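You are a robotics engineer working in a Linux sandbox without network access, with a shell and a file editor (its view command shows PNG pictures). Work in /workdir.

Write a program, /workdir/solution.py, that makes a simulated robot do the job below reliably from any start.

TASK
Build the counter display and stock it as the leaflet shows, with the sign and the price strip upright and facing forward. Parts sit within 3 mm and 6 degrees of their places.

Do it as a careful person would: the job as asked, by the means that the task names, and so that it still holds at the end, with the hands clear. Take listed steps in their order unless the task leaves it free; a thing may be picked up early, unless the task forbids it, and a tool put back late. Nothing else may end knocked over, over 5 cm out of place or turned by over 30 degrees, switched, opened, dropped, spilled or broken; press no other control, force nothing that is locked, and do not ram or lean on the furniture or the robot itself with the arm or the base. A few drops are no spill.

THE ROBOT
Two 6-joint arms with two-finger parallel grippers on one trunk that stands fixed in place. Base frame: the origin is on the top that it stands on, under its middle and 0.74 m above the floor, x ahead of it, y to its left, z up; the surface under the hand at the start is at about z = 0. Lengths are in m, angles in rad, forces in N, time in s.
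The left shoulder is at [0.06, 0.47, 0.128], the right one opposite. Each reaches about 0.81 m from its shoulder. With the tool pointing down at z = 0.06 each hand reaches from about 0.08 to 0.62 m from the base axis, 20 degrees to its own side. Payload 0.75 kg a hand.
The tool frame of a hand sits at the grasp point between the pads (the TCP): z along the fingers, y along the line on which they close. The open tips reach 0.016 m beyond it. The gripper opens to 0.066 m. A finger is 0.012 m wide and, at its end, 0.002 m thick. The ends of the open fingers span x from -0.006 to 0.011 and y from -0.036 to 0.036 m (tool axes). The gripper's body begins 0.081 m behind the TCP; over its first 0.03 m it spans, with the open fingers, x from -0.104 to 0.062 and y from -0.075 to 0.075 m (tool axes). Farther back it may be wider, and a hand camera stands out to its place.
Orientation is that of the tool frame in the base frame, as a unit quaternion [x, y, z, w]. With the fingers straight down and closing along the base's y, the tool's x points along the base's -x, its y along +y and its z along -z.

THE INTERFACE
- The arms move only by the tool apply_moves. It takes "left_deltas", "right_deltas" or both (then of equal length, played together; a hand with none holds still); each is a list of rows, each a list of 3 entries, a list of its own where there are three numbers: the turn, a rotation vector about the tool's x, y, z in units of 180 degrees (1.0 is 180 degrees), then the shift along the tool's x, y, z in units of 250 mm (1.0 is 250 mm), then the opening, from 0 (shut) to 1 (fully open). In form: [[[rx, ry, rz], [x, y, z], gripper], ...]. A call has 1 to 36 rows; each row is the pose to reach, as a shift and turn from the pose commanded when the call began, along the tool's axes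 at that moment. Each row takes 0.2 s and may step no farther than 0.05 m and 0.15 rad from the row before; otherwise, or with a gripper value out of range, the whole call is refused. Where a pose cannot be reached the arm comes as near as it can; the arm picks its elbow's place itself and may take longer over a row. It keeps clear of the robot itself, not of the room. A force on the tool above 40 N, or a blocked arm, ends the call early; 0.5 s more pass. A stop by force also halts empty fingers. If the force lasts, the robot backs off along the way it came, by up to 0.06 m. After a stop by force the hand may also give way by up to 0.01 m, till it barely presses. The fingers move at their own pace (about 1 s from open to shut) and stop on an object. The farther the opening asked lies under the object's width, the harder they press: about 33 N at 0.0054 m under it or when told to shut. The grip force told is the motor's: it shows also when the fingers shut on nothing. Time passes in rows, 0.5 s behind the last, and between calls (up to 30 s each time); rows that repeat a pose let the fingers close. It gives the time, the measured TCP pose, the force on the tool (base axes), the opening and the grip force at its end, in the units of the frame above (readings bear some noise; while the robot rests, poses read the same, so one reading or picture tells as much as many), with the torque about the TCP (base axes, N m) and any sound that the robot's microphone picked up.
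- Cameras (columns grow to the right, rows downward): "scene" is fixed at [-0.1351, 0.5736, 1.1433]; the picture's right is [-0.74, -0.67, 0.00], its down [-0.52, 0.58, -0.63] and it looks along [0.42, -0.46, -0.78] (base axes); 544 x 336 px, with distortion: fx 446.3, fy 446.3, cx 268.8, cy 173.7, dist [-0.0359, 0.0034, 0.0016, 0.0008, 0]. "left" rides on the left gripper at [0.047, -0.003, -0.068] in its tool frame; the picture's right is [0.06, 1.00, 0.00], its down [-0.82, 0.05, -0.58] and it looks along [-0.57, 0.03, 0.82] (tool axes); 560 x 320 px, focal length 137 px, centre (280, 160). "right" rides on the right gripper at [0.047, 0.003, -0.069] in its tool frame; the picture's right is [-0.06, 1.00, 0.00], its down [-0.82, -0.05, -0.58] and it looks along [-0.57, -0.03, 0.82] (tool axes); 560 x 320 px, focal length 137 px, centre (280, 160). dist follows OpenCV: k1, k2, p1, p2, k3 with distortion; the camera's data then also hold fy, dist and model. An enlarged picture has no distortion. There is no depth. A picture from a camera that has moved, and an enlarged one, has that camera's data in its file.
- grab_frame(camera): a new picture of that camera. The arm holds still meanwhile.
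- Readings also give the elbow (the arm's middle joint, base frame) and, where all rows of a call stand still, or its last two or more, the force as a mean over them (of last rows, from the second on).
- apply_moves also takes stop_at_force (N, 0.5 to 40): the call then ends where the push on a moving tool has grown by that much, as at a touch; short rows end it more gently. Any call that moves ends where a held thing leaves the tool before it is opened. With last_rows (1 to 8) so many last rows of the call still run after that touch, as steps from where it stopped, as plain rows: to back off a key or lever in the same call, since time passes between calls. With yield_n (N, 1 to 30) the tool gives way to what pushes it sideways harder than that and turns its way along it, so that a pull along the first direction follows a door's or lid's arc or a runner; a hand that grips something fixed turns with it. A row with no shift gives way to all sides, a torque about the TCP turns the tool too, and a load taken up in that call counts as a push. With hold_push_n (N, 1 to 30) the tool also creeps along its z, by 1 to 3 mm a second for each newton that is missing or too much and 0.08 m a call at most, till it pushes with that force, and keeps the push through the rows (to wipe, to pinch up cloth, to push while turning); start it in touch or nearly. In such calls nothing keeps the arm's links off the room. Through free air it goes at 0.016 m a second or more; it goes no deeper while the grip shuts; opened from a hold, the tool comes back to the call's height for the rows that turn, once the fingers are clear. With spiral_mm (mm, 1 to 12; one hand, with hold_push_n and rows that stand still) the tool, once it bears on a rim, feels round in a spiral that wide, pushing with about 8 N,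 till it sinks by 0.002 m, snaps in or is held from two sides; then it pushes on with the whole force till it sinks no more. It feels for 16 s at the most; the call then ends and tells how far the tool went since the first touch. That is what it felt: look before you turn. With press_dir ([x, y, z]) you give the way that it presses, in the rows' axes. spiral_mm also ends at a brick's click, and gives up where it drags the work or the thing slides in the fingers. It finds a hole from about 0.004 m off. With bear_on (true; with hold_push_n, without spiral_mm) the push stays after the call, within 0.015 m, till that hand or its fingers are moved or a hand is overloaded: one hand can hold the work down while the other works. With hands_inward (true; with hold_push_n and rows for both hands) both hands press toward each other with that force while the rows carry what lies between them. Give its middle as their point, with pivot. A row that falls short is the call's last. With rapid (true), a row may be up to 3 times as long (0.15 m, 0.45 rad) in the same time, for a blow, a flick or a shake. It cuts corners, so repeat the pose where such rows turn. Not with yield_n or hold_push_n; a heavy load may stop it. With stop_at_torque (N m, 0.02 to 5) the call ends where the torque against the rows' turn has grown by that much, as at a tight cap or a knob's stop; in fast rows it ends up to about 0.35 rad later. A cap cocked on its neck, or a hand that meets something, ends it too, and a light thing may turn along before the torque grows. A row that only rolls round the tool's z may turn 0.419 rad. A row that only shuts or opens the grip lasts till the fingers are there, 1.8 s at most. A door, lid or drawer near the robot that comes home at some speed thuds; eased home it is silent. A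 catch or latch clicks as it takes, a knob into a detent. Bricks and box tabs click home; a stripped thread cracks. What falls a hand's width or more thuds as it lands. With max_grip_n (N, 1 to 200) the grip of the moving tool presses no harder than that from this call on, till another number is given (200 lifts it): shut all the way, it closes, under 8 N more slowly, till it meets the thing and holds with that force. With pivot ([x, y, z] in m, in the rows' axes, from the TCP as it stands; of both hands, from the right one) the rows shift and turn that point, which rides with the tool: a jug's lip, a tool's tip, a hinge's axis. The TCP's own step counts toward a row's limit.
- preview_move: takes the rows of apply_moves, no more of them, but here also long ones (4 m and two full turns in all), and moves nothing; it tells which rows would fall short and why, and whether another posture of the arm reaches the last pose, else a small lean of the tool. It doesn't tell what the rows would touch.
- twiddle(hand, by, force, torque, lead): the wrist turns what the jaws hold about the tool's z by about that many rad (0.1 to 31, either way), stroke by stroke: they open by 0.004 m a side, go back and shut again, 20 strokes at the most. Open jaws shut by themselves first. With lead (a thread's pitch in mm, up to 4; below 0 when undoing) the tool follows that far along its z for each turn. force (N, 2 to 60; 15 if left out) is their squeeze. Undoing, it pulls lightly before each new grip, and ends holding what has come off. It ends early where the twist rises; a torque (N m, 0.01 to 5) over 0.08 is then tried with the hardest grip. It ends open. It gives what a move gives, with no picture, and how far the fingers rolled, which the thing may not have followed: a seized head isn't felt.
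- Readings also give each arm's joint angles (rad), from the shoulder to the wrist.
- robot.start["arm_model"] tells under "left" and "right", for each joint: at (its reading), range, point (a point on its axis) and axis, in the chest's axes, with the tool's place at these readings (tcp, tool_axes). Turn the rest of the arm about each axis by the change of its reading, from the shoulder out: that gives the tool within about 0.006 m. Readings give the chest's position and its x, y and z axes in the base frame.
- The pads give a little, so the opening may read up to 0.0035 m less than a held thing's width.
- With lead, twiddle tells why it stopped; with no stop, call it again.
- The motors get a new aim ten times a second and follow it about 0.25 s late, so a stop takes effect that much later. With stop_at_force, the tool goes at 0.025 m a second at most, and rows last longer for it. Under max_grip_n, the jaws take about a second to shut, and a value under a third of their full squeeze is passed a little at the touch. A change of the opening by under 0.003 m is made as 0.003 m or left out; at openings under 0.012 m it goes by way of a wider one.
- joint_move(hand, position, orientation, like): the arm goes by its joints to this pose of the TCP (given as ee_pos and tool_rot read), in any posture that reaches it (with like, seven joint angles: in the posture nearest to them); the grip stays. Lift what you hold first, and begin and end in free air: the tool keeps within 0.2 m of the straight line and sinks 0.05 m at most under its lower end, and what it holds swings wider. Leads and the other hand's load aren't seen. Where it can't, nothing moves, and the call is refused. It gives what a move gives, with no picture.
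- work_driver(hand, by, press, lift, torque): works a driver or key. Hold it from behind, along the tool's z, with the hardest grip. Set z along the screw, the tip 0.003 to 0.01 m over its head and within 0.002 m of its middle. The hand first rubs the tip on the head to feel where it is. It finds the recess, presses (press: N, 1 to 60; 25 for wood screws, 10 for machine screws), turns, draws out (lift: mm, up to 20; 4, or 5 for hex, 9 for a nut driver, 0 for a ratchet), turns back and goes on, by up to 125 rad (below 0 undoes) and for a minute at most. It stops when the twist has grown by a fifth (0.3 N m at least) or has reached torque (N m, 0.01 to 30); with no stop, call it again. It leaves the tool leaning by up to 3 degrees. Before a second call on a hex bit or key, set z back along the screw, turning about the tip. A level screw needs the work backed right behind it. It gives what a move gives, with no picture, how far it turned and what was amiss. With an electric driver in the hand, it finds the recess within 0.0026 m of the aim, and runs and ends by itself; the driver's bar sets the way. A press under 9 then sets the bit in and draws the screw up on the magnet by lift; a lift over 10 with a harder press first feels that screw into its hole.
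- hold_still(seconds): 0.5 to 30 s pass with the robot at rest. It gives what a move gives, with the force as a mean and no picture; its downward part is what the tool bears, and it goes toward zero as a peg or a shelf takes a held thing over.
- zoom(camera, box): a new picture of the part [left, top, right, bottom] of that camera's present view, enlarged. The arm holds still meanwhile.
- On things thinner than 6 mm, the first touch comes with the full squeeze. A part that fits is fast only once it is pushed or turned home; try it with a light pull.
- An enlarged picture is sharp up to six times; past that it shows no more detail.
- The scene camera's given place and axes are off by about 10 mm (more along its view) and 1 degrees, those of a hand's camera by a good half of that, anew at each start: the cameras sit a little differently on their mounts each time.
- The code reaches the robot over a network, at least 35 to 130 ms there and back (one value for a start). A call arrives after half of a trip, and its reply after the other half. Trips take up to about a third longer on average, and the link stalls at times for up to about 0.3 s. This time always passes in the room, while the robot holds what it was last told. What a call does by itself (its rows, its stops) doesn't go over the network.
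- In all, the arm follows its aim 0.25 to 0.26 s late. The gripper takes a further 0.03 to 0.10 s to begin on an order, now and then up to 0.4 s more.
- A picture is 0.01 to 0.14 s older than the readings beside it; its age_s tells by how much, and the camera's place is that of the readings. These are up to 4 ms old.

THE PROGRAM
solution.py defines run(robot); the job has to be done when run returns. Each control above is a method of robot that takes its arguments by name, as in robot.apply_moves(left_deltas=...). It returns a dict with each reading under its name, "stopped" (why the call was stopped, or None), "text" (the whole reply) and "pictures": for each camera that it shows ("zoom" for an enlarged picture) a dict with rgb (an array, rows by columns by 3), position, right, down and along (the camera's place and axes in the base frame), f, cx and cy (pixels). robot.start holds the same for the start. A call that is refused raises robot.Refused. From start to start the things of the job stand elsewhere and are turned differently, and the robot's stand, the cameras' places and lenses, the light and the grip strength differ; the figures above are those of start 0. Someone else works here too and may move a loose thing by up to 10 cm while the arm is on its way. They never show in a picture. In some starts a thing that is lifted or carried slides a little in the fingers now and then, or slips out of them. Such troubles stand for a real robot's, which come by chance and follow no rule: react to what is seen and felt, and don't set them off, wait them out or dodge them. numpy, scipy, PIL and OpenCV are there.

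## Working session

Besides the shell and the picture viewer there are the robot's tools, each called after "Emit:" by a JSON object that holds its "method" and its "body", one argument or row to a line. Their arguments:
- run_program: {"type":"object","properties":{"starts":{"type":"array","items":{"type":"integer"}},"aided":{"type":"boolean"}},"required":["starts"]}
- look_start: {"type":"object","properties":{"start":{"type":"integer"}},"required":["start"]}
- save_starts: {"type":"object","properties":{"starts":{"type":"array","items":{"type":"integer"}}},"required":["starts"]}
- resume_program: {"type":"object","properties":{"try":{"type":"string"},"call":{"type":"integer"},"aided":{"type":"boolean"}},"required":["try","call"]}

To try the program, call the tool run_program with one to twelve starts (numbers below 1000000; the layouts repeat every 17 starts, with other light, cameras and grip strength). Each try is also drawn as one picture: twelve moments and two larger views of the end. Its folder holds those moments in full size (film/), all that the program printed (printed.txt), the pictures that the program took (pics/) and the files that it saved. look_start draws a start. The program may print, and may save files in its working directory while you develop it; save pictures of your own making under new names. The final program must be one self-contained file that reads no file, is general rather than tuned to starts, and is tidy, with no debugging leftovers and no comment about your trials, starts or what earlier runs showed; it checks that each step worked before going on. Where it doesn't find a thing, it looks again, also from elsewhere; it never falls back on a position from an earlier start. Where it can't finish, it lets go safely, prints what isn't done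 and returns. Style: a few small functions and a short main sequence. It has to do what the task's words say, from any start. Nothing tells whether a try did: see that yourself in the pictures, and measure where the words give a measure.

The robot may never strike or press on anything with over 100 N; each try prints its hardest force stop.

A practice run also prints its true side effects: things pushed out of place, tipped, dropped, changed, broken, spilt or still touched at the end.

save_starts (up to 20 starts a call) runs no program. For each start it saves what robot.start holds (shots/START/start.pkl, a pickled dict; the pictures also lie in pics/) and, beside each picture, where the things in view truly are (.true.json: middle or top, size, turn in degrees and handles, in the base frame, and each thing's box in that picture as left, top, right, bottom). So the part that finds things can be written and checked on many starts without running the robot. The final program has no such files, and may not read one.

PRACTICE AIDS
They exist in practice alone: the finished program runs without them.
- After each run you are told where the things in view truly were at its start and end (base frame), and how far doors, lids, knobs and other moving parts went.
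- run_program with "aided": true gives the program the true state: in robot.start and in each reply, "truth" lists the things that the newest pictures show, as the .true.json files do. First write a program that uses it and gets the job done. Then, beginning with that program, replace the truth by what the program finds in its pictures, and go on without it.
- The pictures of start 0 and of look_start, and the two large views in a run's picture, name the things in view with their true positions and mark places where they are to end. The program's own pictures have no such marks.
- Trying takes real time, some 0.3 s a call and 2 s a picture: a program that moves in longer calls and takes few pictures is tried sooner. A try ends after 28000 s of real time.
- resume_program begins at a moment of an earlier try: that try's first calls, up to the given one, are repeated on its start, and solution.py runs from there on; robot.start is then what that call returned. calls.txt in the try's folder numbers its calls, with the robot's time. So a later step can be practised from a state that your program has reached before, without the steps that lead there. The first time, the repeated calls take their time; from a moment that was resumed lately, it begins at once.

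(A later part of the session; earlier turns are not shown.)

View /workdir/tmp/slips037.png

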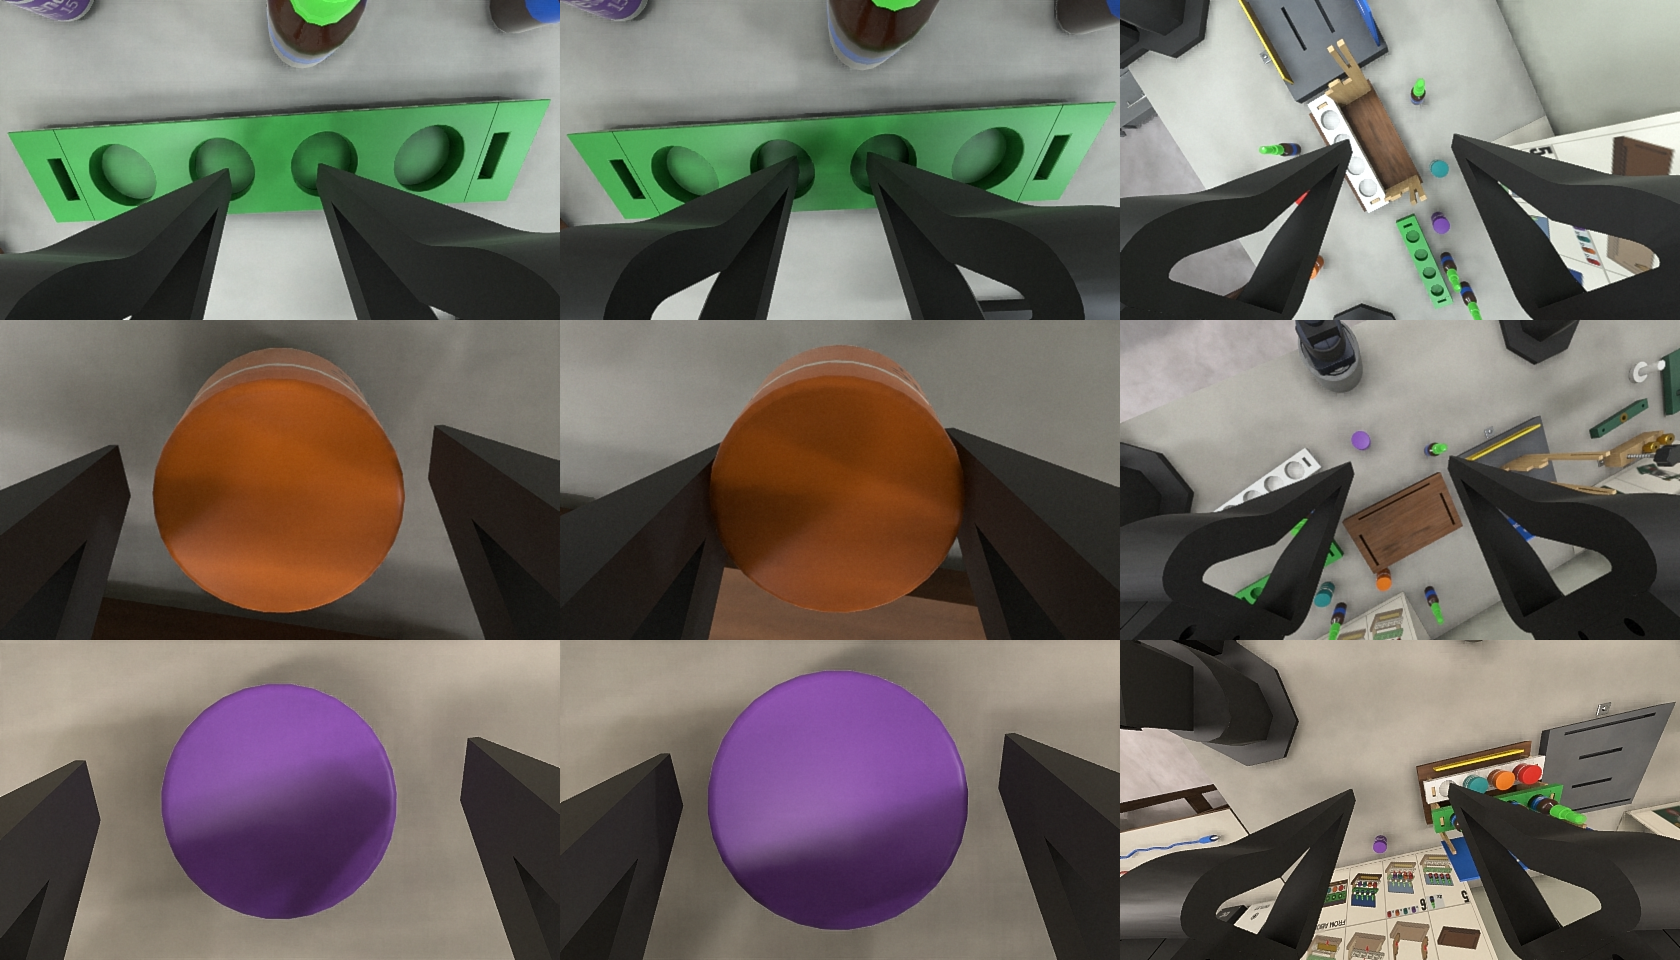

